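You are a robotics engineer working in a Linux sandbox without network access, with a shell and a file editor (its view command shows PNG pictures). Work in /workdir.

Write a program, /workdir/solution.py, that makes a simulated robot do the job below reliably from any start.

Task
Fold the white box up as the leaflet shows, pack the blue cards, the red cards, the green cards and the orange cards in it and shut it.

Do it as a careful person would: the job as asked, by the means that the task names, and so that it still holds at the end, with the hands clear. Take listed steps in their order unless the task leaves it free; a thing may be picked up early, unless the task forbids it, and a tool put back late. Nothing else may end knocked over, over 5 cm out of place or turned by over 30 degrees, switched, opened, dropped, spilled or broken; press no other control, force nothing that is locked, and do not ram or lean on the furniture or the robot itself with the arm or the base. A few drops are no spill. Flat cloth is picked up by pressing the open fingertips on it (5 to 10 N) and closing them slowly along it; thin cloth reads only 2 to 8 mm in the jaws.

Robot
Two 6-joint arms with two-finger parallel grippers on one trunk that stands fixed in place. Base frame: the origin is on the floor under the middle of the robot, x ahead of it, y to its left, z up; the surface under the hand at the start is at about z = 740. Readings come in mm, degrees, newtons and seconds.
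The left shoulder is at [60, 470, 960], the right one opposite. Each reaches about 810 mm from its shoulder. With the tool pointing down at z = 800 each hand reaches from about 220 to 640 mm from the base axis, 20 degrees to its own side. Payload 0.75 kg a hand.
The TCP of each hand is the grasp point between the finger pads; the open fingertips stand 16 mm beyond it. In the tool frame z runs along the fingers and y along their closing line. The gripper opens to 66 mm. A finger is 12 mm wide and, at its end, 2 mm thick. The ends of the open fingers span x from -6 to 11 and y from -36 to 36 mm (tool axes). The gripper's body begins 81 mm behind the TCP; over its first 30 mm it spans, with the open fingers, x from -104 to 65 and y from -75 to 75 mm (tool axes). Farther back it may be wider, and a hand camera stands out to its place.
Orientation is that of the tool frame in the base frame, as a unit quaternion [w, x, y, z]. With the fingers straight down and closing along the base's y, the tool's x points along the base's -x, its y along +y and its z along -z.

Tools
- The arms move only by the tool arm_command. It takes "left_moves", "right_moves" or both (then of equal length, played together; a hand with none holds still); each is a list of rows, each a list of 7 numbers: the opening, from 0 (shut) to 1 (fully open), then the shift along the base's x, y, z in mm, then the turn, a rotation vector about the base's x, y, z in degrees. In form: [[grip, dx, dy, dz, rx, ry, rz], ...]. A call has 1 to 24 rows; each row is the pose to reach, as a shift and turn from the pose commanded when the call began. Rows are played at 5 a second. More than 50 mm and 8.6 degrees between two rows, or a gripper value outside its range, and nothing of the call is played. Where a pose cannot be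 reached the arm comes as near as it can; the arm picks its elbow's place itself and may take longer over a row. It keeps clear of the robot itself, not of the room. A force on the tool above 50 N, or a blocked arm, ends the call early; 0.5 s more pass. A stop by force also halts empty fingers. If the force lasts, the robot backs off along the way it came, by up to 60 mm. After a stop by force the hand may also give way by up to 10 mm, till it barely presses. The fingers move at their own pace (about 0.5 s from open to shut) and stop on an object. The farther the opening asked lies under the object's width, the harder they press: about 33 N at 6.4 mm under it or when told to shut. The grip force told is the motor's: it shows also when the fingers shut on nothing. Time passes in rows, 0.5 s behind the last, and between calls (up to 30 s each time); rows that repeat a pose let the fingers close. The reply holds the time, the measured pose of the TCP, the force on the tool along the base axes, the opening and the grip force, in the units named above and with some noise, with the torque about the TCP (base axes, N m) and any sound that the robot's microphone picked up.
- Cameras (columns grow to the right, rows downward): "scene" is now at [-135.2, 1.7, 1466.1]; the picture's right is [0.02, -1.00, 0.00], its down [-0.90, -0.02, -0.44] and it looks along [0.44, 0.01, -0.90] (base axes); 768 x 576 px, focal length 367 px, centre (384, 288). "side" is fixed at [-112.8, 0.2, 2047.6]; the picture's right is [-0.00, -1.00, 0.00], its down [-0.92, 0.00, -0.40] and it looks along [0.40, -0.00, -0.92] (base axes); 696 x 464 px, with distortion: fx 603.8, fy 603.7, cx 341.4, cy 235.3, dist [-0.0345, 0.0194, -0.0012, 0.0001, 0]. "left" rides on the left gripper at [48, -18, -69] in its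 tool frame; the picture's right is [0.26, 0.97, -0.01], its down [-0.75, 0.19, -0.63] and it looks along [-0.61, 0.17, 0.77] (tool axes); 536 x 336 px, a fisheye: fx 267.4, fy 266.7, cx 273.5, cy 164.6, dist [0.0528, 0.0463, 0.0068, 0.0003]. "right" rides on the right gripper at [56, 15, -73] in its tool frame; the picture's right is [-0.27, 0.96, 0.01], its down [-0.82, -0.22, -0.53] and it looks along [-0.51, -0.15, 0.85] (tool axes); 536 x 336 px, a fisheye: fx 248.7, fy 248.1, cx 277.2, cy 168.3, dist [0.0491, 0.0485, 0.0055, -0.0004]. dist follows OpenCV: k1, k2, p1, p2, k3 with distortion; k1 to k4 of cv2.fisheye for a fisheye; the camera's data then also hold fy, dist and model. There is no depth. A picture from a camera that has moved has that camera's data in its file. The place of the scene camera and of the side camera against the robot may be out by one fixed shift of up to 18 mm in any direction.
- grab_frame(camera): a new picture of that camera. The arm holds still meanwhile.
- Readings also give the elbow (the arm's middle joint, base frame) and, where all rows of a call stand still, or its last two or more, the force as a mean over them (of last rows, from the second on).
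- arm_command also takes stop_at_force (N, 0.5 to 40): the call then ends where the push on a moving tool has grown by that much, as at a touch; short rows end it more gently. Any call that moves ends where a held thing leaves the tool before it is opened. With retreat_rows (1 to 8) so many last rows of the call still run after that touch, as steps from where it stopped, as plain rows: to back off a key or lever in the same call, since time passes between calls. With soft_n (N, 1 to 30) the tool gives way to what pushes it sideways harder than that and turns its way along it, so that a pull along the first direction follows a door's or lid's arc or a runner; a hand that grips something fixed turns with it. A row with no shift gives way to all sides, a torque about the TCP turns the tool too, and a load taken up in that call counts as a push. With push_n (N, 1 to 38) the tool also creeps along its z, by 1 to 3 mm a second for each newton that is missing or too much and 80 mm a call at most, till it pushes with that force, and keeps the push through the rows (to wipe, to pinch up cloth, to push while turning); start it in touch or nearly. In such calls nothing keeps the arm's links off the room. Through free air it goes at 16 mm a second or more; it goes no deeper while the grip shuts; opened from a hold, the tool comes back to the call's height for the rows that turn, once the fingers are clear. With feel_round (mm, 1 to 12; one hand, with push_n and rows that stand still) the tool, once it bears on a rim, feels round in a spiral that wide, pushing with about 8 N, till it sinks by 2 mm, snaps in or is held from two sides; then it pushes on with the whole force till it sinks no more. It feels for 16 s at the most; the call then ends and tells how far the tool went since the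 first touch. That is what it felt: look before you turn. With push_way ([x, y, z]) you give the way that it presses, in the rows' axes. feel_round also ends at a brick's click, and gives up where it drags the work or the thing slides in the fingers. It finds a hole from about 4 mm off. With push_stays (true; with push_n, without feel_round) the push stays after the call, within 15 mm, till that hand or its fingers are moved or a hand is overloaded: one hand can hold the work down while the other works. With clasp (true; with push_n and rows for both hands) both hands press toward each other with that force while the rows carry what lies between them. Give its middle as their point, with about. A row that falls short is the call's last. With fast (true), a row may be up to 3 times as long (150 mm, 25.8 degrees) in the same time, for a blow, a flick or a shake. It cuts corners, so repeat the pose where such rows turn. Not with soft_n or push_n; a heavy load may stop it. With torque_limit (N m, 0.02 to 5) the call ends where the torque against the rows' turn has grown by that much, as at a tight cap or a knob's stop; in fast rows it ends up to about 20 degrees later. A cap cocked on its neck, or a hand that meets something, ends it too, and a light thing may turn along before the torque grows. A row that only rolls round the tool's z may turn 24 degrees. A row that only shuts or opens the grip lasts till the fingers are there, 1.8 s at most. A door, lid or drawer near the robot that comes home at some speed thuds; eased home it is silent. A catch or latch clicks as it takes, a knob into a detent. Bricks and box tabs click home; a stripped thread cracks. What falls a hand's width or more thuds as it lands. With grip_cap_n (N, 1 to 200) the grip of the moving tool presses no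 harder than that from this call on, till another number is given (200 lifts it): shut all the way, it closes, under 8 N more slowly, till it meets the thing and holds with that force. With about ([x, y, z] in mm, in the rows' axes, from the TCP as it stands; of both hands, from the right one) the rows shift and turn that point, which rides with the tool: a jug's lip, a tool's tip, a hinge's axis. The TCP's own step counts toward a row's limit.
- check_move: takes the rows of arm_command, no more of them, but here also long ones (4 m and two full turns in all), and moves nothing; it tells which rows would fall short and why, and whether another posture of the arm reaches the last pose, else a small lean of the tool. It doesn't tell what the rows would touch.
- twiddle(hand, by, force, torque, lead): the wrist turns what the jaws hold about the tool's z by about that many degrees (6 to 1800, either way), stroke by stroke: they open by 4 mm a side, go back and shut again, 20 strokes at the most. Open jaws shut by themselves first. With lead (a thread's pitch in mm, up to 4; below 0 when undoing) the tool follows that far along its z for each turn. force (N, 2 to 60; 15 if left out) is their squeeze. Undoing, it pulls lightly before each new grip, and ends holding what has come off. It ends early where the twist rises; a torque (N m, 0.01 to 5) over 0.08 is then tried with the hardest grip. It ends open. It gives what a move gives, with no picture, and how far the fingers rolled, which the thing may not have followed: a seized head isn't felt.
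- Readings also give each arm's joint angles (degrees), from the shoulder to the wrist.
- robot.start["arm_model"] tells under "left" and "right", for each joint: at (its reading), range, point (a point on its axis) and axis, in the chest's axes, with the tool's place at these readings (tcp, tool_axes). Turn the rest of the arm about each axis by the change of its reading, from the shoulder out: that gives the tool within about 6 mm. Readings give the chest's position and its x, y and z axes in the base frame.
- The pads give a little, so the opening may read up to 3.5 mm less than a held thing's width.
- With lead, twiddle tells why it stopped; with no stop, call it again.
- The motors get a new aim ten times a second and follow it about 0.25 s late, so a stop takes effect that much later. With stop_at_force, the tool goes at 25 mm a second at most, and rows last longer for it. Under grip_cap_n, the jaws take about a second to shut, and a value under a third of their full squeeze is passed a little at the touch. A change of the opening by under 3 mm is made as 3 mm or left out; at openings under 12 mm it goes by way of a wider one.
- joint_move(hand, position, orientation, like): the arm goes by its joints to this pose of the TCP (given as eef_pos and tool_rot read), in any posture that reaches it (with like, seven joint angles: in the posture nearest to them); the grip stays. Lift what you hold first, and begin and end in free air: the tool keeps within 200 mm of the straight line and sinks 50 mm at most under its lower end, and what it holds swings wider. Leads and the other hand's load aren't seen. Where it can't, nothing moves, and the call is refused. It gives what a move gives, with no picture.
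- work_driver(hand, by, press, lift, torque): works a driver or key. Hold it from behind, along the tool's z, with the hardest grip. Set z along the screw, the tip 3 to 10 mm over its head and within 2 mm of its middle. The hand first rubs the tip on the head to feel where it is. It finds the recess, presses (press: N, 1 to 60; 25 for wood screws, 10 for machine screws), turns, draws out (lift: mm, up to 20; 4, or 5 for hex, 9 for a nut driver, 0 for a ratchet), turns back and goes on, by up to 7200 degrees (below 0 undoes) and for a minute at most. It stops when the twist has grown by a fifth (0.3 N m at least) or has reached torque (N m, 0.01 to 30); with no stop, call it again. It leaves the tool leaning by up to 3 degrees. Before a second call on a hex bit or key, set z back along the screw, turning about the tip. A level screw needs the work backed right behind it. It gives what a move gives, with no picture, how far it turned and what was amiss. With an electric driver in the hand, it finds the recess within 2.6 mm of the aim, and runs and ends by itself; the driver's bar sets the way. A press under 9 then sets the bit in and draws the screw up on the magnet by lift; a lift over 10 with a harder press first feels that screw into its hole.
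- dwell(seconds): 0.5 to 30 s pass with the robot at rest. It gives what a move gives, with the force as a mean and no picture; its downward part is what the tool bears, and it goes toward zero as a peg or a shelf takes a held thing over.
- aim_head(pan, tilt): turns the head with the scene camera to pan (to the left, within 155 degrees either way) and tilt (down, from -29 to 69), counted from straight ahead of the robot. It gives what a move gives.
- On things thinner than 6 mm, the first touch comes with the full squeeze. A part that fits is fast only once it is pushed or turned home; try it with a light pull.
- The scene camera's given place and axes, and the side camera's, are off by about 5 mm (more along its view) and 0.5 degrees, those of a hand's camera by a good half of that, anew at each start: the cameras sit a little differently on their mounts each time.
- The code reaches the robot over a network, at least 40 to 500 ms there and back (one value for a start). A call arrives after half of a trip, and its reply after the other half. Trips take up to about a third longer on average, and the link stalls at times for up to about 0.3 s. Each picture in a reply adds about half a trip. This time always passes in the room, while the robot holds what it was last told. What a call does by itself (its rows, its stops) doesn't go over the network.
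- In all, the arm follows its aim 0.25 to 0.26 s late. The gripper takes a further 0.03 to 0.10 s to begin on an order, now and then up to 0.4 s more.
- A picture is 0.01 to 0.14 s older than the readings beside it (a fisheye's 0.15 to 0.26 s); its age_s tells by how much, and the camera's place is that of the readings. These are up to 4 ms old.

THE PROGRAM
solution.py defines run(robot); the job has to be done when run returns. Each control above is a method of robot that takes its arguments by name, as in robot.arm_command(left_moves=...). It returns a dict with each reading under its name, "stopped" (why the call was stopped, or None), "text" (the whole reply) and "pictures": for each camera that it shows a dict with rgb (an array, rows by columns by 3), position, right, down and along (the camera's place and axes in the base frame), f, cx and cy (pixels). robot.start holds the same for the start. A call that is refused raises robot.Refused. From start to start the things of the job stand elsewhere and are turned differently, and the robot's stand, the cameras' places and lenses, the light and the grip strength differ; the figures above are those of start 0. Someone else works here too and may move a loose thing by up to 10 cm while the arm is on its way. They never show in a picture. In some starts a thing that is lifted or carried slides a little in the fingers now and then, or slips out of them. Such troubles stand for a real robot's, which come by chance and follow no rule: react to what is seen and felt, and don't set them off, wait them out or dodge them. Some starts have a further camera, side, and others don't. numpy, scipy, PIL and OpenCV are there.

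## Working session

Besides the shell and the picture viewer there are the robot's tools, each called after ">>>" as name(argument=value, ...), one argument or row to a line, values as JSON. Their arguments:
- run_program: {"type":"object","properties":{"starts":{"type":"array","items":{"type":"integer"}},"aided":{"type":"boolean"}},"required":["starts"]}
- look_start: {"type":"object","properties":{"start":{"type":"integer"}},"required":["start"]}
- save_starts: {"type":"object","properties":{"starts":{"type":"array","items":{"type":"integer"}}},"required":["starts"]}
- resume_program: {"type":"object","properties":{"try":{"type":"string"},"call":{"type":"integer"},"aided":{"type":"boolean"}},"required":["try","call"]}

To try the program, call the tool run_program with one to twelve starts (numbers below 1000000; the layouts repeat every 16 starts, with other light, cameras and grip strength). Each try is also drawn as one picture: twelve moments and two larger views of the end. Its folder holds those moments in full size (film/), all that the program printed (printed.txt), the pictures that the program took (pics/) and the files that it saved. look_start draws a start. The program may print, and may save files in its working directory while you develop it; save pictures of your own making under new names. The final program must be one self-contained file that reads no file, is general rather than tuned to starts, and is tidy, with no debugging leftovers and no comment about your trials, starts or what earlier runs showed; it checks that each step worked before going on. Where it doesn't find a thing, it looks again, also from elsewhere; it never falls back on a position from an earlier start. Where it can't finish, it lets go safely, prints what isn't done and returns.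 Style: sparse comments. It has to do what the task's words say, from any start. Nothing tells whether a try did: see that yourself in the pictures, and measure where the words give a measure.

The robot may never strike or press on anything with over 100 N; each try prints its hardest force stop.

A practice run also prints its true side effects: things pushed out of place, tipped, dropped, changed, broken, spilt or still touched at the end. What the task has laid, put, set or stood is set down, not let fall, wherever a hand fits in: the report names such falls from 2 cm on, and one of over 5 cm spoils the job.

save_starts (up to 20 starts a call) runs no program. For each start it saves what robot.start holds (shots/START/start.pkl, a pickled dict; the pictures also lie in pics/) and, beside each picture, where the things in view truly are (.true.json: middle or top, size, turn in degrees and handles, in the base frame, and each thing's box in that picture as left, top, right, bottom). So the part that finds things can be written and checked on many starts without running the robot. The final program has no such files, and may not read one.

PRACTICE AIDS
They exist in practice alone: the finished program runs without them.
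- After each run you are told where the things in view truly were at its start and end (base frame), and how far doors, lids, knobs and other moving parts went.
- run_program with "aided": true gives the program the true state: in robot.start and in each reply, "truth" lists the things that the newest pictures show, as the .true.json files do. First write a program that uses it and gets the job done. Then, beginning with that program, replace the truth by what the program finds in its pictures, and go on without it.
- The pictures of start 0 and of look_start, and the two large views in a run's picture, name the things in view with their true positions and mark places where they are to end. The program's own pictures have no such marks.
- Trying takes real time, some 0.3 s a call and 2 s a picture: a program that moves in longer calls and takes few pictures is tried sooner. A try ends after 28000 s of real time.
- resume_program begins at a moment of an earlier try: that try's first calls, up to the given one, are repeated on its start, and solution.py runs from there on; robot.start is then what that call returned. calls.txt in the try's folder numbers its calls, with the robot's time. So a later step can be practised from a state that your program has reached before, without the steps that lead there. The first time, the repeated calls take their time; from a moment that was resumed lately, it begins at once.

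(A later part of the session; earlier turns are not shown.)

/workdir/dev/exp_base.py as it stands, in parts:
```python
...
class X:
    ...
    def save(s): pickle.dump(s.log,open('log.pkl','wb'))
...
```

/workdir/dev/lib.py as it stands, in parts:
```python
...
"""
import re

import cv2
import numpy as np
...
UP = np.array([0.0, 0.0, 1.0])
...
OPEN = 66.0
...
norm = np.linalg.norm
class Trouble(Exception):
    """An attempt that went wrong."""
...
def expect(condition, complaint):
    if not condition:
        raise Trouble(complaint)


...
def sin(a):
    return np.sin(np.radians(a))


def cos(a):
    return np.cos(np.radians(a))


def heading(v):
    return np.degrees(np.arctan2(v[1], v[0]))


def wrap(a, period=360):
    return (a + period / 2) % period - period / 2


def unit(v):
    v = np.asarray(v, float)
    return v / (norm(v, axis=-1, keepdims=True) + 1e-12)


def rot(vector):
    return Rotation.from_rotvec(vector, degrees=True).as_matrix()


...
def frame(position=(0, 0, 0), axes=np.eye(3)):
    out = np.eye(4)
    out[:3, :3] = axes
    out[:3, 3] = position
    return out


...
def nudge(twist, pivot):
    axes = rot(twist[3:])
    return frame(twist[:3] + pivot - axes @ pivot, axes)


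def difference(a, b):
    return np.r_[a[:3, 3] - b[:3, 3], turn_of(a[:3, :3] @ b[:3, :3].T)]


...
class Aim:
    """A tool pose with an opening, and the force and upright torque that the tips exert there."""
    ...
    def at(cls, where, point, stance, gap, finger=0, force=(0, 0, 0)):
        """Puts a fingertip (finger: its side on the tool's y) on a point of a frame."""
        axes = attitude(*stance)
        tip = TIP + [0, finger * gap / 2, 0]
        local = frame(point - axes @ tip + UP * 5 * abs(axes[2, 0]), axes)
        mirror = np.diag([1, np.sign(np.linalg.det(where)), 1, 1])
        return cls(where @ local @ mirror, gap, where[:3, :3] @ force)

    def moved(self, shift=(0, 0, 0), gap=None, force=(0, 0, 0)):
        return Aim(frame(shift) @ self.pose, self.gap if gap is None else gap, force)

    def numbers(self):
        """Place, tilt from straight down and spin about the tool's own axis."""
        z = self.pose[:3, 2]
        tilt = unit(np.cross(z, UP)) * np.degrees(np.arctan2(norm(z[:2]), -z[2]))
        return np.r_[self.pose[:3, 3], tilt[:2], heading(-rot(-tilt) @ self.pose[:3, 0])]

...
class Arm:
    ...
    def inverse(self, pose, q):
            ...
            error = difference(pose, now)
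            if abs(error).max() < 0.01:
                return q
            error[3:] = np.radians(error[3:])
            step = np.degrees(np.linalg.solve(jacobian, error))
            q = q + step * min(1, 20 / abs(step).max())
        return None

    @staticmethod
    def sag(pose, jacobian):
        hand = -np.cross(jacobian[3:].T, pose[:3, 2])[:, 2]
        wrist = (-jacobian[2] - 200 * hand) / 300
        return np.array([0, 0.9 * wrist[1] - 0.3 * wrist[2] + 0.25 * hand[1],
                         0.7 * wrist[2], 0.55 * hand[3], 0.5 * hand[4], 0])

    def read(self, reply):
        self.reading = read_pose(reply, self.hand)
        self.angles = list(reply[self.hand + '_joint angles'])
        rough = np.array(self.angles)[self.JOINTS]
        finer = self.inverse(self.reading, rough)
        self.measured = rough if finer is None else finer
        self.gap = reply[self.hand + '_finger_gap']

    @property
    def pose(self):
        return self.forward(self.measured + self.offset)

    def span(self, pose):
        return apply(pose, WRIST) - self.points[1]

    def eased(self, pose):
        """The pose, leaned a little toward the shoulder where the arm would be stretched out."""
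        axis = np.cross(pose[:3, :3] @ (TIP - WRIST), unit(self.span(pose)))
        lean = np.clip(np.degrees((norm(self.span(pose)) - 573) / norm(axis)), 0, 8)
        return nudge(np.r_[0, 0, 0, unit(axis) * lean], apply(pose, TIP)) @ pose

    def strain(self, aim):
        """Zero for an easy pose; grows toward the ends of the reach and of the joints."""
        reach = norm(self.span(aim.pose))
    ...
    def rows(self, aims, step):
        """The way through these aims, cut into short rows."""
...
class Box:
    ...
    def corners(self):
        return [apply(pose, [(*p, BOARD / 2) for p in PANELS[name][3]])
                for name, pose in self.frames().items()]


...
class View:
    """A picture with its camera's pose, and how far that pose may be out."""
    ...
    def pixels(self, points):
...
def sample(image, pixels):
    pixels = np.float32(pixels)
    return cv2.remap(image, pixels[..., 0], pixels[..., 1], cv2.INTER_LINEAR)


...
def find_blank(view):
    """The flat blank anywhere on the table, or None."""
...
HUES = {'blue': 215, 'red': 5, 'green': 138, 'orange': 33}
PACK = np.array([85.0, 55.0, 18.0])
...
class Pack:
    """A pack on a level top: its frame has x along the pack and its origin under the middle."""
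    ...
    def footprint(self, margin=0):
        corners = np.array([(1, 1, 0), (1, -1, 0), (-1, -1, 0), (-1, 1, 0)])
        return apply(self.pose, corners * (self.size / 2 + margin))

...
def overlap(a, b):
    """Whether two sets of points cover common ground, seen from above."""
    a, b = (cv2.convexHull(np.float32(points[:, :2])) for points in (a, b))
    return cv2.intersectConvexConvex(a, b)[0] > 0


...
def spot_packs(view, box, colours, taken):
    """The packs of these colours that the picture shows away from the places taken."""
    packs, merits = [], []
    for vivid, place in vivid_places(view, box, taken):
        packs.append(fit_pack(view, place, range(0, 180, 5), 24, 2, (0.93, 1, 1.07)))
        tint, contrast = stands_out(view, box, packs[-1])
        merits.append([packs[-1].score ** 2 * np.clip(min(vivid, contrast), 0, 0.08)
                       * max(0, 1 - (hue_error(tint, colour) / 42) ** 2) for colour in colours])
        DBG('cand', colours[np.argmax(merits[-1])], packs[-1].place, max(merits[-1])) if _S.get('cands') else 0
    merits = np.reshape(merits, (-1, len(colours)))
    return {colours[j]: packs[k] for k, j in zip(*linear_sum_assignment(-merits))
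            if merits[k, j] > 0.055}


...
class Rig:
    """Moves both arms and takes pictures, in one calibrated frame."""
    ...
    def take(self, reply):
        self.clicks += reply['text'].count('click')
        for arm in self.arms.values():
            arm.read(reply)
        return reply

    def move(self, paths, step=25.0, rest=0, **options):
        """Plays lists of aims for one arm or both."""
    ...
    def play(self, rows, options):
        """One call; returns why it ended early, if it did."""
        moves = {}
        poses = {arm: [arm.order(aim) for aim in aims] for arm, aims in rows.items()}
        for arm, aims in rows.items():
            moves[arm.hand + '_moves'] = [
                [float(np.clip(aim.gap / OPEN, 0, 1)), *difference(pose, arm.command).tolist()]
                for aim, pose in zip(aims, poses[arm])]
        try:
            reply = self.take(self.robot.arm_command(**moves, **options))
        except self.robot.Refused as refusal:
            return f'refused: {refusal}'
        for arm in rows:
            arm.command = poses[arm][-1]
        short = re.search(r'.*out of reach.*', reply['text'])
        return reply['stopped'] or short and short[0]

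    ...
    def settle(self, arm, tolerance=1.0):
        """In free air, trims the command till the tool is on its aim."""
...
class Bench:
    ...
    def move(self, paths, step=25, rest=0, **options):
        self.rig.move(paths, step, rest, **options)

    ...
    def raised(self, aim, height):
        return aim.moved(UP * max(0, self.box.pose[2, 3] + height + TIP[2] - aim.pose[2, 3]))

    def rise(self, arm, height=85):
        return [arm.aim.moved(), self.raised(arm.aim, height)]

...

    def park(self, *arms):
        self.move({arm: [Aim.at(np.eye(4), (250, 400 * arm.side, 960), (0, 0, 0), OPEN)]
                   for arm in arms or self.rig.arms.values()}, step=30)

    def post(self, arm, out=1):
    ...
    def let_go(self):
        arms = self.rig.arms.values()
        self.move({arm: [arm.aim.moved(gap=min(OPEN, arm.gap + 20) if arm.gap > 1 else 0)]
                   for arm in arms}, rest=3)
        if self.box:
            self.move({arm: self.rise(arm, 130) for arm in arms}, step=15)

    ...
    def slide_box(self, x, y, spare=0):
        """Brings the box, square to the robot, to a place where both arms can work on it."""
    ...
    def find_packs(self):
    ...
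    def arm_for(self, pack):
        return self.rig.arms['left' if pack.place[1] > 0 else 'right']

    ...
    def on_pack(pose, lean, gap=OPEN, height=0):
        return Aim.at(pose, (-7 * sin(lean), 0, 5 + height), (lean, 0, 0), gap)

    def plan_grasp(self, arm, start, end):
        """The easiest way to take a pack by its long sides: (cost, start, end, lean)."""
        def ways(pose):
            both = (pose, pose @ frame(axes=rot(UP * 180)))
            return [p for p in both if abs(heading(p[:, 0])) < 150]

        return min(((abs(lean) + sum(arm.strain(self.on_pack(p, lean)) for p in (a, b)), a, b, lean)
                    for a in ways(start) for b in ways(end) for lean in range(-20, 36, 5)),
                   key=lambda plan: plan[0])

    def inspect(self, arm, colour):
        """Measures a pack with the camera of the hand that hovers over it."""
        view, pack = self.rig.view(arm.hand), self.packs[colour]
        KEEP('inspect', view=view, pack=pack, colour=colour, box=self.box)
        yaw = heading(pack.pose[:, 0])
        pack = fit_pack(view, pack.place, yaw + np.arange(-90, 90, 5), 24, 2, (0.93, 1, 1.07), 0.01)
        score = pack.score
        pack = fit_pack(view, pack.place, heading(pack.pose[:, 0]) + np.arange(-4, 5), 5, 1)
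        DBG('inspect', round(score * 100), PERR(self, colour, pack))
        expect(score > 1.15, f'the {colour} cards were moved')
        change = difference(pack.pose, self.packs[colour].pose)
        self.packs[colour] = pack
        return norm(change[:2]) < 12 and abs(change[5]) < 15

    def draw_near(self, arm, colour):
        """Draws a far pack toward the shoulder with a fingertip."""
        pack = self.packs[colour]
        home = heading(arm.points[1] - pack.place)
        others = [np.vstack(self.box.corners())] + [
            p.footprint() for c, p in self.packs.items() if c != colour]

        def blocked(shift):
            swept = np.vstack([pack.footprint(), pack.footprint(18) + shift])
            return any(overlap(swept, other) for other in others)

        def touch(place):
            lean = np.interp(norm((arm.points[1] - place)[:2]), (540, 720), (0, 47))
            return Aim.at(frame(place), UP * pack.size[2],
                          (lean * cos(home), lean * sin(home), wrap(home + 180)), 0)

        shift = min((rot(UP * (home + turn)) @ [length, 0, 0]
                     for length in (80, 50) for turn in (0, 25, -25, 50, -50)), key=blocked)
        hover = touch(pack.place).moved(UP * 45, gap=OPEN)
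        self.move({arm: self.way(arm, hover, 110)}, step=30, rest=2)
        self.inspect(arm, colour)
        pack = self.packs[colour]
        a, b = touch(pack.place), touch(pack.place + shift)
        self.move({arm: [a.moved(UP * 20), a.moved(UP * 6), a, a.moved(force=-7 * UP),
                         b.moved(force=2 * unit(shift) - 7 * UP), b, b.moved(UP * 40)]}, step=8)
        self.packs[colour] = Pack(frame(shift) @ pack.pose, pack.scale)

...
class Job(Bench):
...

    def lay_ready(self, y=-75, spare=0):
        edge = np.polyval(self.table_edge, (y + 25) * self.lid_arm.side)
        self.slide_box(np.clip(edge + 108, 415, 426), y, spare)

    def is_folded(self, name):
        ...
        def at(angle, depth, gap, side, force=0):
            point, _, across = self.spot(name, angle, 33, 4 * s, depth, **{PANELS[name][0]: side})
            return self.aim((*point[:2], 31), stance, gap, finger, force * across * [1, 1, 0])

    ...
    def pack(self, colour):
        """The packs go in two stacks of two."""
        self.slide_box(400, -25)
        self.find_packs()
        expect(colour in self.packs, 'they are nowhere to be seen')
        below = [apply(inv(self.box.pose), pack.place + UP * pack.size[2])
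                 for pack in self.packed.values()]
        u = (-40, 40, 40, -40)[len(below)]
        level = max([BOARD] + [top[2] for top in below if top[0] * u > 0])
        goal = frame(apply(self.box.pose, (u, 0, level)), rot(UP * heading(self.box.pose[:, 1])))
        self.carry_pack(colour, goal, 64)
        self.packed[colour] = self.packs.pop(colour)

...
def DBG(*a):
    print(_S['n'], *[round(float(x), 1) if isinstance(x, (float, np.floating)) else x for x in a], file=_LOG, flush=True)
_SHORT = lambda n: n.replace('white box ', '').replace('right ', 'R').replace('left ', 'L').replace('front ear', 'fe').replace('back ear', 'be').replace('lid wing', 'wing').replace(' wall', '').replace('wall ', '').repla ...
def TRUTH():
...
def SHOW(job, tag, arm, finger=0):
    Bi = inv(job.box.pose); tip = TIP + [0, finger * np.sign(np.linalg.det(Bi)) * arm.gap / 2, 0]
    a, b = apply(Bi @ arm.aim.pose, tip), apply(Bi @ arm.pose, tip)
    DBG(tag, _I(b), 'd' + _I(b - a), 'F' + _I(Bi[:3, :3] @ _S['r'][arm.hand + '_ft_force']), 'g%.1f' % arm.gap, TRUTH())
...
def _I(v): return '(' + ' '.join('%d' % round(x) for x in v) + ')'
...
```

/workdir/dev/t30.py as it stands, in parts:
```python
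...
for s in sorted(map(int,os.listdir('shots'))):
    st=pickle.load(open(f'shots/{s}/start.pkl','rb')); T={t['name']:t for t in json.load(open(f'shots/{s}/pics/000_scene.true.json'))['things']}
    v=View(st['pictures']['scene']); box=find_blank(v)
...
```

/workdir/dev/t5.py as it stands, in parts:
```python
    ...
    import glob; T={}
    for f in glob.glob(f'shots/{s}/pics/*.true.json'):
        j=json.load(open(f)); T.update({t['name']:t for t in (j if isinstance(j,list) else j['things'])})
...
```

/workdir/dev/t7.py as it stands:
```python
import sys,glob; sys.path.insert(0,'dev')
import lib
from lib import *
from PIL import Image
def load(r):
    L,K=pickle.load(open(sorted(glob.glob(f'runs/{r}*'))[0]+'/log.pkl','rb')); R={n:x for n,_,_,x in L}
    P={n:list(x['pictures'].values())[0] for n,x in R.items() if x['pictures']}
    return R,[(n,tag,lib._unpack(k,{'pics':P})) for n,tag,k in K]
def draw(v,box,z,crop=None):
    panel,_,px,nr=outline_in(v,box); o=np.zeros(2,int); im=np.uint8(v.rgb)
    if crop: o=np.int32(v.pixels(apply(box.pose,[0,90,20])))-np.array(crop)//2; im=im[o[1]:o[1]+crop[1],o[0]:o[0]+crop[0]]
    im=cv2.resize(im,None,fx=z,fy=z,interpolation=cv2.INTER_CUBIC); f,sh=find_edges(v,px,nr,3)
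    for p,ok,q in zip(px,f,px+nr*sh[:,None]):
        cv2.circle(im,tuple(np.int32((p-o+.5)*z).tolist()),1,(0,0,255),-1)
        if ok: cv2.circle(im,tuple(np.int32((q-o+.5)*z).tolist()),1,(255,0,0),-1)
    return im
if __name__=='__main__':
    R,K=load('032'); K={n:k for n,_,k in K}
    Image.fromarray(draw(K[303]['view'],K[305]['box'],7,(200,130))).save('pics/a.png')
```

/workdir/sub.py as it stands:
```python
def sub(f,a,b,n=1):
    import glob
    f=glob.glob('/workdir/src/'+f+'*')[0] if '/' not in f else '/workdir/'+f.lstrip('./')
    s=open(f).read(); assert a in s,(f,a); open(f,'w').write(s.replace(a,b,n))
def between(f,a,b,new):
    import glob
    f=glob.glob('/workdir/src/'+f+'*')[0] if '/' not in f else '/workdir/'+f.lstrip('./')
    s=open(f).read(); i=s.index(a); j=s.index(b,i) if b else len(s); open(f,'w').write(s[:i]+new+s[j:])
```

View /workdir/pics/a.png

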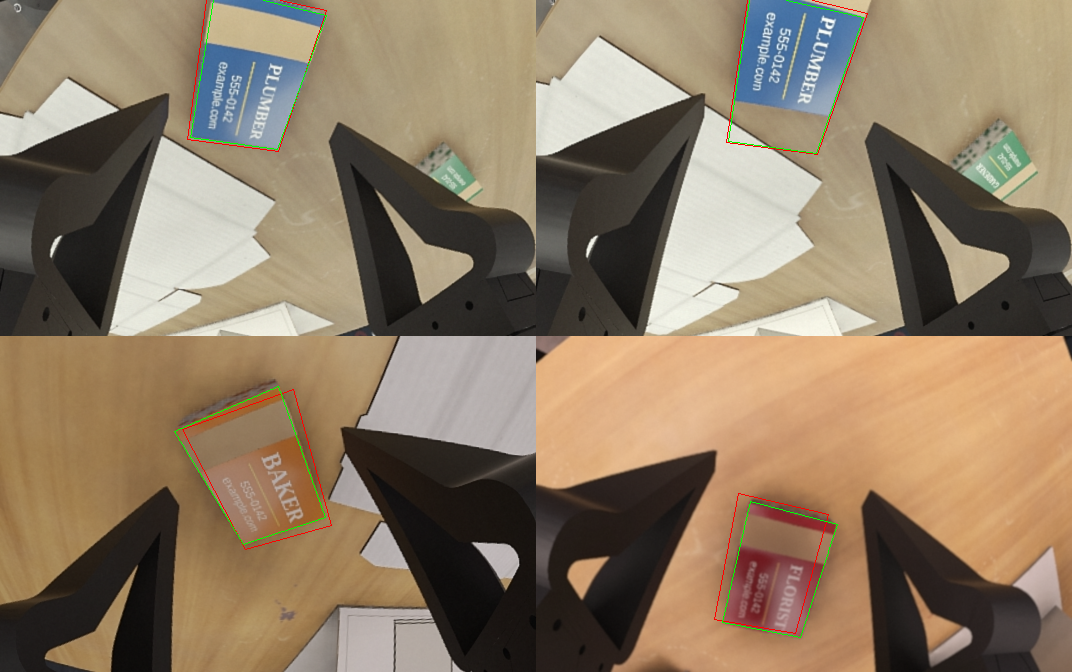

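```bash
cd /workdir && python3 - <<'E'
from sub import *
sub('b_y','> 0.055}','> 0.065}')
sub('d_','expect(score > 1.15','expect(score > 1.4')
E
./build all >/dev/null; cat > dev/t36.py <<'E'
import sys,json; sys.path.insert(0,'dev')
from t7 import *
class R0: start=pickle.load(open('/workdir/shots/0/start.pkl','rb'))
job=Job(R0)
def layouts():
  for s in range(16):
    T={}
    for f in glob.glob(f'shots/{s}/pics/*.true.json'): T.update({t['name']:t for t in json.load(open(f))['things']})
    yield s,T
if __name__=='__main__':
  print(job.rig.arms['left'].points[1], job.rig.arms['left'].limits.T)
  for s,T in layouts():
    for c in HUES:
        t=T[c+' cards']; arm=job.rig.arms['left' if t['centre'][1]>0 else 'right']; d=norm((arm.points[1]-t['centre'])[:2])
        if d<530: continue
        out=[]
        for yaw in (t['yaw'],wrap(t['yaw']+180)):
            P=frame([*t['centre'][:2],741],rot(UP*yaw))
            b=min((abs(l)+arm.strain(job.on_pack(P,l))+.01*norm(arm.span(job.on_pack(P,l).pose)),l,norm(arm.span(job.on_pack(P,l).pose))) for l in range(-35,36,5))
            out.append('yaw %d: cost %d lean %d reach %d'%(yaw,*b))
        print(s,c,t['centre'][:2],int(d),*out,T['box leaflet']['centre'][:2],sep=' | ')
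E
python3 dev/t36.py
```

```text
[ 59.9 469.9 960.1] [[-175. -104.    2. -175. -105. -175.]
 [ 175.   70.  178.  175.  126.  175.]]Traceback (most recent call last):
  File "/workdir/dev/t36.py", line 21, in <module>
    print(s,c,t['centre'][:2],int(d),*out,T['box leaflet']['centre'][:2],sep=' | ')
                                          ~^^^^^^^^^^^^^^^
KeyError: 'box leaflet'
```

```bash
cd /workdir; sed -i "s/T\['box leaflet'\]\['centre'\]\[:2\]/T.get('box leaflet',{}).get('centre','')[:2]/" dev/t36.py && python3 dev/t36.py
```

```text
[ 59.9 469.9 960.1] [[-175. -104.    2. -175. -105. -175.]
 [ 175.   70.  178.  175.  126.  175.]]
1 | green | [610.0, 339.0] | 565 | yaw -167: cost 27 lean 20 reach 499 | yaw 13: cost 29 lean -20 reach 505 | 
2 | red | [650.0, -230.0] | 637 | yaw 118: cost 1006 lean 0 reach 636 | yaw -62: cost 1006 lean 0 reach 637 | 
3 | orange | [569.0, 236.0] | 560 | yaw -164: cost 30 lean 15 reach 518 | yaw 16: cost 32 lean -20 reach 510 | 
6 | blue | [617.0, -347.0] | 570 | yaw 105: cost 79 lean 0 reach 570 | yaw -75: cost 80 lean 0 reach 570 | 
8 | orange | [551.0, -263.0] | 532 | yaw 110: cost 21 lean 0 reach 533 | yaw -70: cost 21 lean 0 reach 532 | 
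10 | orange | [633.0, -312.0] | 594 | yaw -35: cost 58 lean -20 reach 553 | yaw 145: cost 56 lean 20 reach 550 | 
11 | blue | [711.0, 284.0] | 677 | yaw -15: cost 90 lean -35 reach 560 | yaw 165: cost 144 lean 35 reach 555 | 
11 | orange | [622.0, -263.0] | 599 | yaw 171: cost 46 lean 25 reach 521 | yaw -9: cost 48 lean -25 reach 526 | 
12 | orange | [641.0, -221.0] | 632 | yaw -64: cost 1006 lean 0 reach 632 | yaw 116: cost 1006 lean 0 reach 632 | 
13 | red | [684.0, -368.0] | 632 | yaw -60: cost 1006 lean 0 reach 633 | yaw 120: cost 1006 lean 0 reach 631 | 
14 | red | [622.0, 289.0] | 590 | yaw -141: cost 58 lean 20 reach 553 | yaw 39: cost 60 lean -20 reach 556 | 
15 | red | [663.0, -284.0] | 631 | yaw -17: cost 70 lean -30 reach 550 | yaw 163: cost 69 lean 30 reach 546 | 
```

```bash
cd /workdir && cat > /tmp/v.py <<'E'
import sys; sys.path.insert(0,'dev')
from t36 import *
arm=job.rig.arms['left']
for lean in (0,20,25,30,35,40,45):
    row=[]
    for r in (550,560,570,580,590):
        d=r+216*sin(lean); a=Aim.at(frame((60+d,470,741)),(0,0,8),(-lean,0,0),40); q=arm.inverse(a.pose,arm.home)
        row.append('d%d r%d q%s s%d'%(d,norm(arm.span(a.pose)),lib._I(q[[1,2,4]]),arm.strain(a)))
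    print(lean,*row,sep=' | ')
for s,T in layouts(): print(s,lib._I([*T['white box']['centre'][:2],T['white box']['yaw']]),*[c[0]+lib._I([*T[c+' cards']['centre'][:2],T[c+' cards']['yaw']]) for c in HUES],T['blue cards']['size'],T.get('box leaflet',{}).get('centre'),[k for k in T if 'cards' not in k and 'box' not in k])
E
python3 /tmp/v.py
```

```text
0 | d550 r553 q(55 59 66) s28 | d560 r563 q(57 54 69) s45 | d570 r573 q(60 49 71) s83 | d580 r583 q(63 43 75) s123 | d590 r593 q(67 34 79) s1000
20 | d623 r553 q(56 59 45) s31 | d633 r563 q(58 54 48) s48 | d643 r573 q(61 49 50) s86 | d653 r583 q(64 43 54) s125 | d663 r593 q(68 35 58) s1000
25 | d641 r553 q(56 59 40) s33 | d651 r563 q(59 54 42) s50 | d661 r573 q(61 49 45) s88 | d671 r583 q(64 43 48) s127 | d681 r593 q(68 35 52) s1000
30 | d658 r553 q(57 59 34) s36 | d668 r563 q(59 54 36) s53 | d678 r573 q(62 49 39) s91 | d688 r583 q(65 43 42) s130 | d698 r593 q(69 35 46) s1000
35 | d673 r553 q(58 59 28) s46 | d683 r563 q(60 54 30) s56 | d693 r573 q(63 49 33) s94 | d703 r583 q(66 42 36) s134 | d713 r593 q(70 34 41) s1000
40 | d688 r554 q(59 59 22) s67 | d698 r563 q(62 54 24) s79 | d708 r573 q(64 48 27) s108 | d718 r583 q(68 42 31) s139 | d728 r593 q(72 34 35) s1000
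45 | d702 r554 q(61 58 16) s90 | d712 r564 q(63 54 18) s103 | d722 r574 q(66 48 21) s133 | d732 r584 q(69 41 25) s162 | d742 r594 q(73 33 29) s1000
0 (396 -119 -13) b(296 -354 15) r(373 264 -36) g(515 -391 -160) o(445 348 169) [88.0, 57.0, 19.0] None []
1 (463 -113 6) b(418 276 -55) r(442 -388 84) g(610 339 -167) o(533 -365 -89) [81.0, 53.0, 17.0] None []
2 (397 -72 14) b(385 -375 126) r(650 -230 118) g(271 359 -46) o(431 387 -110) [83.0, 54.0, 18.0] None []
3 (355 -21 6) b(334 -354 179) r(536 -380 -41) g(339 376 -173) o(569 236 -164) [89.0, 58.0, 19.0] None []
4 (426 64 176) b(304 -374 161) r(570 404 -108) g(307 354 -109) o(437 -316 -20) [79.0, 51.0, 17.0] None []
5 (432 -111 2) b(328 316 -85) r(560 -346 -24) g(459 366 69) o(374 -366 114) [85.0, 55.0, 17.0] None []
6 (486 -121 8) b(617 -347 105) r(426 -471 65) g(419 417 -64) o(379 284 67) [85.0, 55.0, 19.0] None []
7 (490 -18 -3) b(533 363 51) r(523 -344 -115) g(405 371 -165) o(331 -349 101) [92.0, 60.0, 18.0] None []
8 (478 -23 19) b(368 361 -49) r(499 390 26) g(380 -296 159) o(551 -263 110) [82.0, 53.0, 18.0] None []
9 (420 -64 -14) b(456 -349 -167) r(527 320 -91) g(413 316 -129) o(293 -338 -112) [86.0, 55.0, 17.0] None []
10 (457 -26 -6) b(320 466 177) r(404 -343 112) g(333 378 -19) o(633 -312 -35) [84.0, 54.0, 17.0] None []
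11 (444 -25 -9) b(711 284 -15) r(461 -294 -95) g(335 339 -119) o(622 -263 171) [84.0, 54.0, 18.0] None []
12 (401 -1 7) b(533 395 81) r(432 -282 125) g(311 410 -127) o(641 -221 -64) [83.0, 54.0, 17.0] None []
13 (459 -86 -2) b(580 426 0) r(684 -368 -60) g(380 -359 -142) o(468 308 147) [83.0, 53.0, 18.0] None []
14 (425 -101 -5) b(399 328 85) r(622 289 -141) g(274 -397 -91) o(496 -389 33) [82.0, 53.0, 19.0] None []
15 (443 -23 11) b(389 352 121) r(663 -284 -17) g(408 -383 -88) o(526 308 2) [83.0, 54.0, 18.0] None []
```

```bash
cd /workdir && cat > /tmp/v.py <<'E'
import sys; sys.path.insert(0,'dev')
from t7 import *
O=[]
for s in (34,44,43,3):
    st=pickle.load(open(f'shots/{s}/start.pkl','rb')); v=View(st['pictures']['scene']); b=find_blank(v)
    x,y=np.mgrid[900:200:-2,600:-600:-2]; im=np.uint8(sample(v.rgb,v.pixels(np.dstack([x,y,x*0+b.pose[2,3]]))))
    for X in range(300,900,100): cv2.line(im,(0,(900-X)//2),(600,(900-X)//2),(255,0,0),1); cv2.putText(im,str(X),(0,(900-X)//2),0,.4,(255,255,0))
    for Y in range(-400,401,200): cv2.line(im,((600-Y)//2,0),((600-Y)//2,350),(255,0,0),1)
    O.append(im)
Image.fromarray(np.vstack([np.hstack(O[:2]),np.hstack(O[2:])])).save('pics/a.png')
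E
python3 /tmp/v.py
```

```text
(no output)
```

View /workdir/pics/a.png

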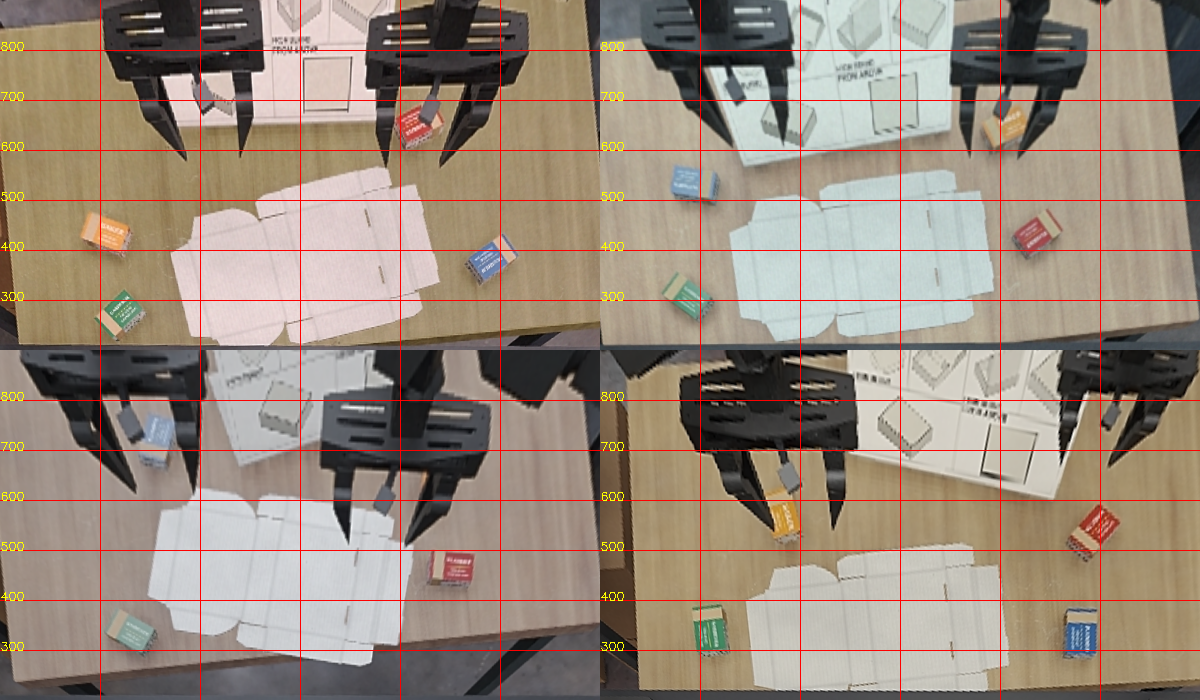

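```bash
cd /workdir && python3 - <<'E'
from sub import *
between('d_','    def plan_grasp','    def inspect','''    @staticmethod
    def swing(start, end):
        """From one aim to another, turning about the vertical alone so that a pack stays level."""
        step = (end.numbers() - start.numbers()) * [1, 1, 1, 0, 0, 1]
        return [Aim(nudge(step * t, start.pose[:3, 3]) @ start.pose, 0)
                for t in np.linspace(0, 1, 6)]

    def plan_carry(self, arm, start, end, height):
        """The easiest way to carry a pack by its long sides: (start, end, lean), or None."""
        def ways(pose):
            ahead = heading(pose[:3, 3] - arm.points[1])
            return [p for p in (pose, pose @ frame(axes=rot(UP * 180)))
                    if abs(heading(p[:, 0])) < 160 and abs(heading(p[:, 0]) - ahead) < 165]

        best, plan = np.inf, None
        for a, b, lean in product(ways(start), ways(end), range(-20 if height > 50 else -35, 31, 5)):
            strains = [*map(arm.strain, self.swing(self.on_pack(a, lean), self.on_pack(b, lean)))]
            cost = 2 * abs(lean) + max(strains) + strains[0] + strains[-1]
            if max(strains) < 90 and cost < best:
                best, plan = cost, (a, b, lean)
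        return plan

''')
between('d_','    def draw_near',None,'''    def bring_near(self, arm, colour):
        """Moves a far pack toward the shoulder, if need be with the fingertips hooked behind it."""
        def blocked(shift):
            swept = np.vstack([pack.footprint(), pack.footprint(20) + shift])
            return sum(overlap(swept, other) for other in others)

        def hook(place):
            lean = np.interp(norm((arm.points[1] - place)[:2]), (540, 690), (0, 36))
            return Aim.at(frame(place), UP * 6,
                          (lean * cos(home), lean * sin(home), 10 * arm.side), 0)

        pack = self.packs[colour]
        home = heading(arm.points[1] - pack.place)
        others = self.box.corners() + [p.footprint() for c, p in self.packs.items() if c != colour]
        shift = min((rot(UP * (home + turn)) @ [length, 0, 0] for length in (90, 70)
                     for turn in (0, 15, -15, 30, -30, 45, -45)), key=blocked)
        goal, way = frame(shift) @ pack.pose, unit(shift)
        if self.plan_carry(arm, pack.pose, goal, 8):
            return self.carry_pack(colour, goal, 8)
        edge = ((pack.footprint() - pack.place) @ way).min()
        aims = [hook(pack.place + s * way) for s in np.arange(edge - 30, edge + norm(shift), 6)]
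        aims = [aim for aim in aims if arm.strain(aim) < 125]
        expect(aims, f'the {colour} cards are out of reach')
        DBG('hook', colour, shift, len(aims))
        self.move({arm: self.way(arm, aims[0].moved(UP * 25), 70)}, step=30)
        self.move({arm: [*aims, aims[-1].moved(UP * 30 - 8 * way)]}, step=8)
        self.move({arm: self.rise(arm)})
        self.find_packs()

    def take_pack(self, arm, colour, goal, height):
        for _ in range(6):
            expect(colour in self.packs, f'the {colour} cards are nowhere to be seen')
            plan = self.plan_carry(arm, self.packs[colour].pose, goal, height)
            if not plan:
                self.bring_near(arm, colour)
                continue
            start, end, lean = plan
            DBG('grasp', colour, heading(start[:, 0]), heading(end[:, 0]), lean)
            back = np.interp(lean, (-35, -10, 30), (100, 15, 55))
            hover = self.on_pack(start @ frame((-back, 0, 0)), max(lean, -10), height=55)
            self.move({arm: self.way(arm, hover, 70)}, step=30, rest=2)
            if self.inspect(arm, colour):
                break
        else:
            raise Trouble(f'the {colour} cards are out of reach')
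        pack = self.packs[colour]
        turn = wrap(heading(pack.pose[:, 0]) - heading(start[:, 0]), 180)
        grasp = self.on_pack(frame(pack.place, start[:3, :3] @ rot(UP * turn)), lean)
        self.move({arm: [grasp.moved(UP * 45), grasp.moved(UP * 22)]}, step=12)
        self.rig.settle(arm)
        self.move({arm: [grasp]}, step=6)
        SHOW(self, 'down', arm)
        expect(arm.pose[2, 3] < grasp.pose[2, 3] + 7, f'a finger landed on the {colour} cards')
        self.move({arm: [grasp.moved(gap=0)]}, rest=3)
        expect(44 < arm.gap < 64, f'the {colour} cards are not between the fingers')
        return end, lean

    def carry_pack(self, colour, goal, height):
        """Takes a pack and sets it down at a goal, coming to it at that height over the table."""
        def check():
            expect(arm.gap > width - 4, f'the {colour} cards slipped out of the fingers')

        def carry_to(down):
            self.move({arm: [self.raised(arm.aim, height + 5)]}, step=12)
            check()
            self.move({arm: self.swing(arm.aim, self.raised(down, height + 5))}, step=20)
            self.rig.settle(arm)
            check()
            self.move({arm: [down, down.moved(force=-3 * UP)]}, step=8)
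            SHOW(self, 'set', arm)
            check()
            expect(arm.pose[2, 3] < down.pose[2, 3] + 16, f'the {colour} cards caught on something')

        arm = self.arm_for(self.packs[colour])
        end, lean = self.take_pack(arm, colour, goal, height)
        width, source = arm.gap, arm.aim
        try:
            carry_to(self.on_pack(end, lean, 0))
        except Trouble:
            check()
            carry_to(source)
            raise
        self.move({arm: [arm.aim.moved(gap=min(OPEN, width + 8))]}, rest=3)
        self.move({arm: self.rise(arm)}, step=15)
        self.packs[colour] = Pack(end, (width + 1.2) / PACK[1])
''')
sub('d_','''    def park(self, *arms):
''','''    def park(self, *arms):
        for arm in self.rig.arms.values():
            arm.trim = np.zeros(6)
''')
sub('d_','''                   for arm in arms}, rest=3)
        if self.box''','''                   for arm in arms}, rest=3, grip_cap_n=200)
        if self.box''')
sub('a_','import re\n','import re\nfrom itertools import product\n')
sub('b_y','''"""Whether two sets of points cover common ground, seen from above."""''','''"""The area that two sets of points both cover, seen from above."""''')
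sub('b_y','intersectConvexConvex(a, b)[0] > 0','intersectConvexConvex(a, b)[0]')
between('c_','        moves = {}\n','        for arm in rows:\n','''        try:
            poses = {arm: [*map(arm.order, aims)] for arm, aims in rows.items()}
            moves = {arm.hand + '_moves': [
                [float(np.clip(aim.gap / OPEN, 0, 1)), *difference(pose, arm.command).tolist()]
                for aim, pose in zip(aims, poses[arm])] for arm, aims in rows.items()}
            reply = self.take(self.robot.arm_command(**moves, **options))
        except (Trouble, self.robot.Refused) as refusal:
            return f'refused: {refusal}'
''')
E
./build all >/dev/null; cat > dev/t37.py <<'E'
import sys,time; sys.path.insert(0,'dev')
from t36 import *
X=float(sys.argv[1])
for s,T in layouts():
    out=[]; M=-1 if s==4 else 1
    for c,u,z in zip(HUES,(-40,40,40,-40),(3,3,21,21)):
        t=T[c+' cards']; arm=job.rig.arms['left' if t['centre'][1]>0 else 'right']; t0=time.time()
        p=job.plan_carry(arm,frame([*t['centre'][:2],741],rot(UP*t['yaw'])),frame((X+u,-25*M,741+z),rot(UP*90)),64)
        out.append(c[0]+(lib._I([heading(p[0][:,0]),heading(p[1][:,0]),p[2],arm.strain(job.on_pack(p[0],p[2])),arm.strain(job.on_pack(p[1],p[2]))]) if p else ' NONE'))
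    print(s,*out,'%.1f'%(time.time()-t0))
E
python3 dev/t37.py 400; python3 dev/t37.py 425 | grep -n NONE
```

```text
0 b(15 -90 10 0 1) r(-36 90 25 0 35) g(20 -90 10 0 26) o(-11 90 20 0 4) 0.1
1 b(-55 90 20 0 10) r(84 -90 20 0 18) g(13 -90 -20 5 74) o(-89 -90 5 0 2) 0.2
2 b(126 -90 10 0 1) r NONE g(-46 90 25 0 30) o(70 90 20 0 4) 0.2
3 b(-1 -90 10 0 1) r(-41 90 -20 0 20) g(7 90 25 0 30) o(16 -90 -20 7 7) 0.1
4 b(-19 -90 20 0 11) r(72 -90 -20 5 20) g(71 90 20 0 12) o(-20 -90 20 0 5) 0.1
5 b(-85 90 20 0 10) r(-24 90 -20 0 20) g(69 90 25 0 30) o(-66 -90 5 0 2) 0.2
6 b(105 -90 5 72 8) r(65 -90 20 0 18) g(-64 90 25 0 30) o(67 90 20 0 4) 0.2
7 b(-129 90 15 0 16) r(-115 -90 20 0 18) g(15 90 25 0 30) o(101 -90 5 0 2) 0.2
8 b(-49 90 20 0 10) r(26 90 25 17 35) g(-21 -90 20 0 13) o(-70 -90 0 16 11) 0.2
9 b(13 -90 10 0 1) r(89 90 25 0 35) g(51 90 25 0 30) o(68 -90 5 0 2) 0.3
10 b(-3 90 20 0 10) r(-68 -90 20 0 18) g(-19 90 25 0 30) o(-35 90 -20 33 0) 0.2
11 b NONE r(-95 -90 20 0 18) g(-119 90 25 0 30) o(-9 90 -20 24 0) 0.1
12 b(81 90 20 0 10) r(-55 -90 20 0 18) g(53 90 25 0 30) o NONE 0.1
13 b(0 -90 -15 0 19) r NONE g(38 -90 20 0 13) o(-33 90 15 0 11) 0.1
14 b(-95 90 20 0 10) r(39 -90 -20 35 79) g(89 -90 20 0 13) o(33 -90 5 0 2) 0.2
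15 b(-59 90 20 0 10) r NONE g(92 -90 20 0 13) o(2 -90 -15 0 13) 0.1
2:1 b(-55 90 20 0 19) r(84 -90 20 0 30) g NONE o(-89 -90 10 0 3) 0.2
3:2 b(-54 -90 15 0 3) r NONE g(-46 90 30 0 39) o(70 90 25 0 8) 0.2
12:11 b NONE r(-95 -90 20 0 30) g(61 90 30 0 39) o(-9 90 -20 24 0) 0.1
13:12 b(81 90 20 0 19) r(-55 -90 20 0 30) g(-127 90 30 0 39) o NONE 0.1
14:13 b(0 -90 -15 0 28) r NONE g(38 -90 20 0 24) o(-33 90 15 0 20) 0.1
15:14 b(-95 90 20 0 19) r NONE g(89 -90 20 0 24) o(-147 -90 10 0 3) 0.2
16:15 b(-59 90 20 0 19) r NONE g(92 -90 20 0 24) o(2 -90 -15 0 23) 0.1
```

```bash
cd /workdir && python3 - <<'E'
from sub import *
sub('e_','''    def lay_ready(self, y=-75, spare=0):
        edge = np.polyval(self.table_edge, (y + 25) * self.lid_arm.side)
        self.slide_box(np.clip(edge + 108, 415, 426), y, spare)
''','''    def lay_ready(self, y=-75, spare=0, reach=(415, 426)):
        edge = np.polyval(self.table_edge, (y + 25) * self.lid_arm.side)
        self.slide_box(np.clip(edge + 108, *reach), y, spare)
''')
sub('e_','self.slide_box(400, -25)','self.lay_ready(-25, reach=(400, 418))',2)
sub('e_',"""        expect(colour in self.packs, 'they are nowhere to be seen')\n""","")
E
./build all >/dev/null; EDGE=315 ./dry | grep -E 'blue|red|green|orange|lifting|shut|dry'; PACKS='(711,284,-15),(650,-230,118),(610,339,13),(663,-284,-17)' ./dry 2>&1 | grep -E 'blue|red|green|orange|dry|Error' | head -30
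cat > dev/e25.py <<'E'
def main(job, resumed):
    play = Rig.play
    def slow(s, rows, options):
        n = len(next(iter(rows.values())))
        if len(rows) < 2 or not any(norm(a.force) for r in rows.values() for a in r): return play(s, rows, options)
        for k in range(0, n, 2):
            stop = play(s, {a: r[k:k + 2] for a, r in rows.items()}, options)
            SHOW(job, 'L', job.lid_arm, 1); SHOW(job, '   F', job.front_arm, -1)
        return stop
    Rig.play = slow
    Job.look = lambda s: 1 / 0
    job.lay_ready(-75, 30)
E
./build e25 053_start10:finding
```

```text
dry ok: 334 moves, 882 s
263 ['r'] red pack:9>carry_pack:17>take_pack:5>bring_near:25 {'lim': 6}
268 ['r'] red pack:9>carry_pack:17>take_pack:5>bring_near:25 {'lim': 6}
273 ['r'] red pack:9>carry_pack:17>take_pack:5>bring_near:25 {'lim': 6}
278 ['r'] red pack:9>carry_pack:17>take_pack:5>bring_near:25 {'lim': 6}
283 ['r'] red pack:9>carry_pack:17>take_pack:5>bring_near:25 {'lim': 6}
288 ['r'] red pack:9>carry_pack:17>take_pack:5>bring_near:25 {'lim': 6}
packing the red cards: the red cards are out of reach
dry ok: 355 moves, 961 s
resume runs/053_start10 call 34
```

>>> resume_program(
  try="053_start10",
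  call=34,
  aided=true,
)

```text
start 10: the program ran to its end; ended at 127 s after 32 calls; force stops 0; side effects: none; picture: runs/059_start10/film.png
truly, at the start (base frame, mm): white box middle [457.0, -26.0, 741.0], turned -6.0 degrees; blue cards middle [320.0, 466.0, 747.0], turned 177.0 degrees; white box inside top [457.0, -24.0, 742.0], turned -6.0 degrees; red cards middle [404.0, -343.0, 747.0], turned 112.0 degrees; green cards middle [333.0, 378.0, 747.0], turned -19.0 degrees; orange cards middle [633.0, -312.0, 747.0], turned -35.0 degrees; white box left front ear middle [315.0, -119.0, 741.0], turned to -0.0 degrees (shut 90.0, open 0.0); white box left lid wing middle [360.0, 196.0, 741.0], turned to 0.0 degrees (shut 90.0, open 0.0); white box lid middle [479.0, 180.0, 741.0], turned to 0.0 degrees (shut 90.0, open 0.0); white box left back ear middle [338.0, 93.0, 741.0], turned to 0.0 degrees (shut 90.0, open 0.0); white box wall top middle [443.0, -159.0, 741.0], turned to -0.0 degrees (shut 90.0, open 0.0); white box inner wall middle [440.0, -186.0, 741.0], turned to -0.0 degrees (shut 90.0, open 0.0); white box front wall middle [446.0, -131.0, 741.0], turned to -0.0 degrees (shut 90.0, open 0.0); white box left side middle [327.0, -12.0, 741.0], turned to 0.0 degrees (shut 90.0, open 0.0); white box lid flap middle [490.0, 276.0, 741.0], turned to 0.0 degrees (shut 90.0, open 0.0); white box back wall middle [469.0, 80.0, 741.0], turned to -0.0 degrees (shut 90.0, open 0.0)
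truly, at the end (base frame, mm): white box middle [423.0, -79.0, 741.0], turned -1.0 degrees; blue cards middle [320.0, 466.0, 747.0], turned 177.0 degrees; white box inside top [423.0, -78.0, 742.0], turned -1.0 degrees; red cards middle [399.0, -337.0, 747.0], turned 1.0 degrees; green cards middle [333.0, 378.0, 747.0], turned -19.0 degrees; orange cards middle [633.0, -312.0, 747.0], turned -35.0 degrees; white box lid flap middle [426.0, 224.0, 741.0], turned to -0.0 degrees (shut 90.0, open 0.0); white box inner wall middle [421.0, -241.0, 741.0], turned to -0.0 degrees (shut 90.0, open 0.0); white box wall top middle [421.0, -213.0, 741.0], turned to 0.0 degrees (shut 90.0, open 0.0); white box front wall middle [421.0, -186.0, 741.0], turned to 0.0 degrees (shut 90.0, open 0.0); white box lid middle [425.0, 128.0, 741.0], turned to 0.0 degrees (shut 90.0, open 0.0); white box left front ear middle [290.0, -185.0, 741.0], turned to -0.0 degrees (shut 90.0, open 0.0); white box right front ear middle [552.0, -188.0, 741.0], turned to 0.0 degrees (shut 90.0, open 0.0); white box left lid wing middle [304.0, 133.0, 741.0], turned to 0.0 degrees (shut 90.0, open 0.0); white box right lid wing middle [546.0, 130.0, 741.0], turned to 0.0 degrees (shut 90.0, open 0.0); white box back wall middle [424.0, 27.0, 741.0], turned to -0.0 degrees (shut 90.0, open 0.0)
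truly, parts that move: white box left front ear turns from 90 (shut) to 0 (open) degrees: -0 at the start, -0 to -0 on the way, -0 at the end; white box left lid wing turns from 90 (shut) to 0 (open) degrees: 0 at the start, 0 to 0 on the way, 0 at the end; white box lid turns from 90 (shut) to 0 (open) degrees: 0 at the start, 0 to 1.5 on the way, 0 at the end; white box left back ear turns from 90 (shut) to 0 (open) degrees: 0 at the start, 0 to 0 on the way, 0 at the end; white box wall top turns from 90 (shut) to 0 (open) degrees: -0 at the start, -0 to 0.2 on the way, 0 at the end; white box inner wall turns from 90 (shut) to 0 (open) degrees: -0 at the start, -0 to -0 on the way, -0 at the end; white box front wall turns from 90 (shut) to 0 (open) degrees: -0 at the start, -0.1 to 1.5 on the way, 0 at the end; white box left side turns from 90 (shut) to 0 (open) degrees: 0 at the start, 0 to 0 on the way, 0 at the end
EXC
```

```bash
cd /workdir && ./lg
```

```text
## runs/059_start10 04:36
36 packs b(-10 -4 3 -3) s2.0 o(1 4 0 1) s1.5 r(1 5 -2 -3) s1.7 g(-2 -5 -1 -3) s1.9
36 grasp red 110.0 0.0 0
38 inspect 203 r(5 1 0 0) s1.6
40 down (-17 -320 3) d(-1 -1 0) F(1 0 3) g65.9 | (457 -26 741 -6 0) 
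47 set (-22 -314 3) d(0 -1 0) F(-1 -2 9) g53.6 | 
53 L (1 333 35) d(1 0 2) F(1 -1 2) g65.9 | 
53    F (0 -190 35) d(0 1 1) F(1 1 3) g64.6 | 
54 L (0 333 9) d(0 0 2) F(1 -1 2) g65.9 | 
54    F (0 -191 8) d(0 1 0) F(1 0 2) g64.6 | 
55 L (-1 333 2) d(-1 8 2) F(-7 5 12) g65.9 | 
55    F (0 -190 -1) d(0 -7 0) F(-10 -11 11) g65.2 | 
56 L (-1 333 2) d(-1 7 3) F(-8 13 14) g65.9 | (456 -17 741 -7 0) 
56    F (-5 -176 0) d(-5 8 1) F(-5 -5 1) g64.8 | 
57 L (1 326 7) d(1 1 0) F(1 7 -5) g65.9 | (460 -21 743 -7 1) 
57    F (-1 -178 9) d(-1 6 2) F(1 -6 -4) g65.5 | 
58 L (-9 316 7) d(1 0 1) F(8 5 -5) g65.9 | (456 -31 742 -5 1) front=2
58    F (0 -188 8) d(2 5 1) F(7 -2 -3) g65.5 | 
59 L (-19 307 8) d(1 0 1) F(7 5 -4) g65.9 | (449 -39 742 -5 1) lid=2
59    F (-3 -197 9) d(1 4 2) F(6 0 -4) g65.5 | 
60 L (-30 297 8) d(0 -1 1) F(8 4 -3) g65.9 | (443 -49 742 -4 1) 
60    F (-5 -207 8) d(1 3 1) F(6 0 -4) g65.5 | 
61 L (-39 288 7) d(1 0 1) F(8 4 -4) g65.9 | (439 -57 742 -3 1) 
61    F (-6 -215 9) d(3 4 2) F(6 0 -4) g65.5 | 
62 L (-49 278 7) d(1 -1 1) F(7 4 -4) g65.9 | (432 -66 742 -2 1) 
62    F (-9 -225 9) d(2 3 2) F(7 0 -3) g65.5 | 
63 L (-58 269 7) d(2 -1 1) F(7 4 -4) g65.9 | (426 -74 742 -1 1) 
63    F (-11 -233 9) d(2 4 3) F(6 -2 -3) g65.5 | 
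64 L (-63 263 2) d(1 -2 3) F(0 6 7) g65.9 | (423 -79 741 -1 0) front=-0 lid=0
64    F (-12 -239 0) d(2 2 1) F(0 -5 3) g65.2 | 
65 L (-64 267 2) d(1 -6 3) F(6 -4 -3) g65.7 | 
65    F (-13 -248 0) d(1 1 1) F(5 4 -3) g64.6 | 
66 Traceback (most recent call last):  line 1844, in run main(job, RESUME and RESUME[0])  line 1892, in main job.lay_ready(-75, 30)  line 1352, in lay_ready self.slide_box(np.clip(edge + 108, *reach), y, spare)  line 1077, in slide_box self.look()  line 1891, 
```

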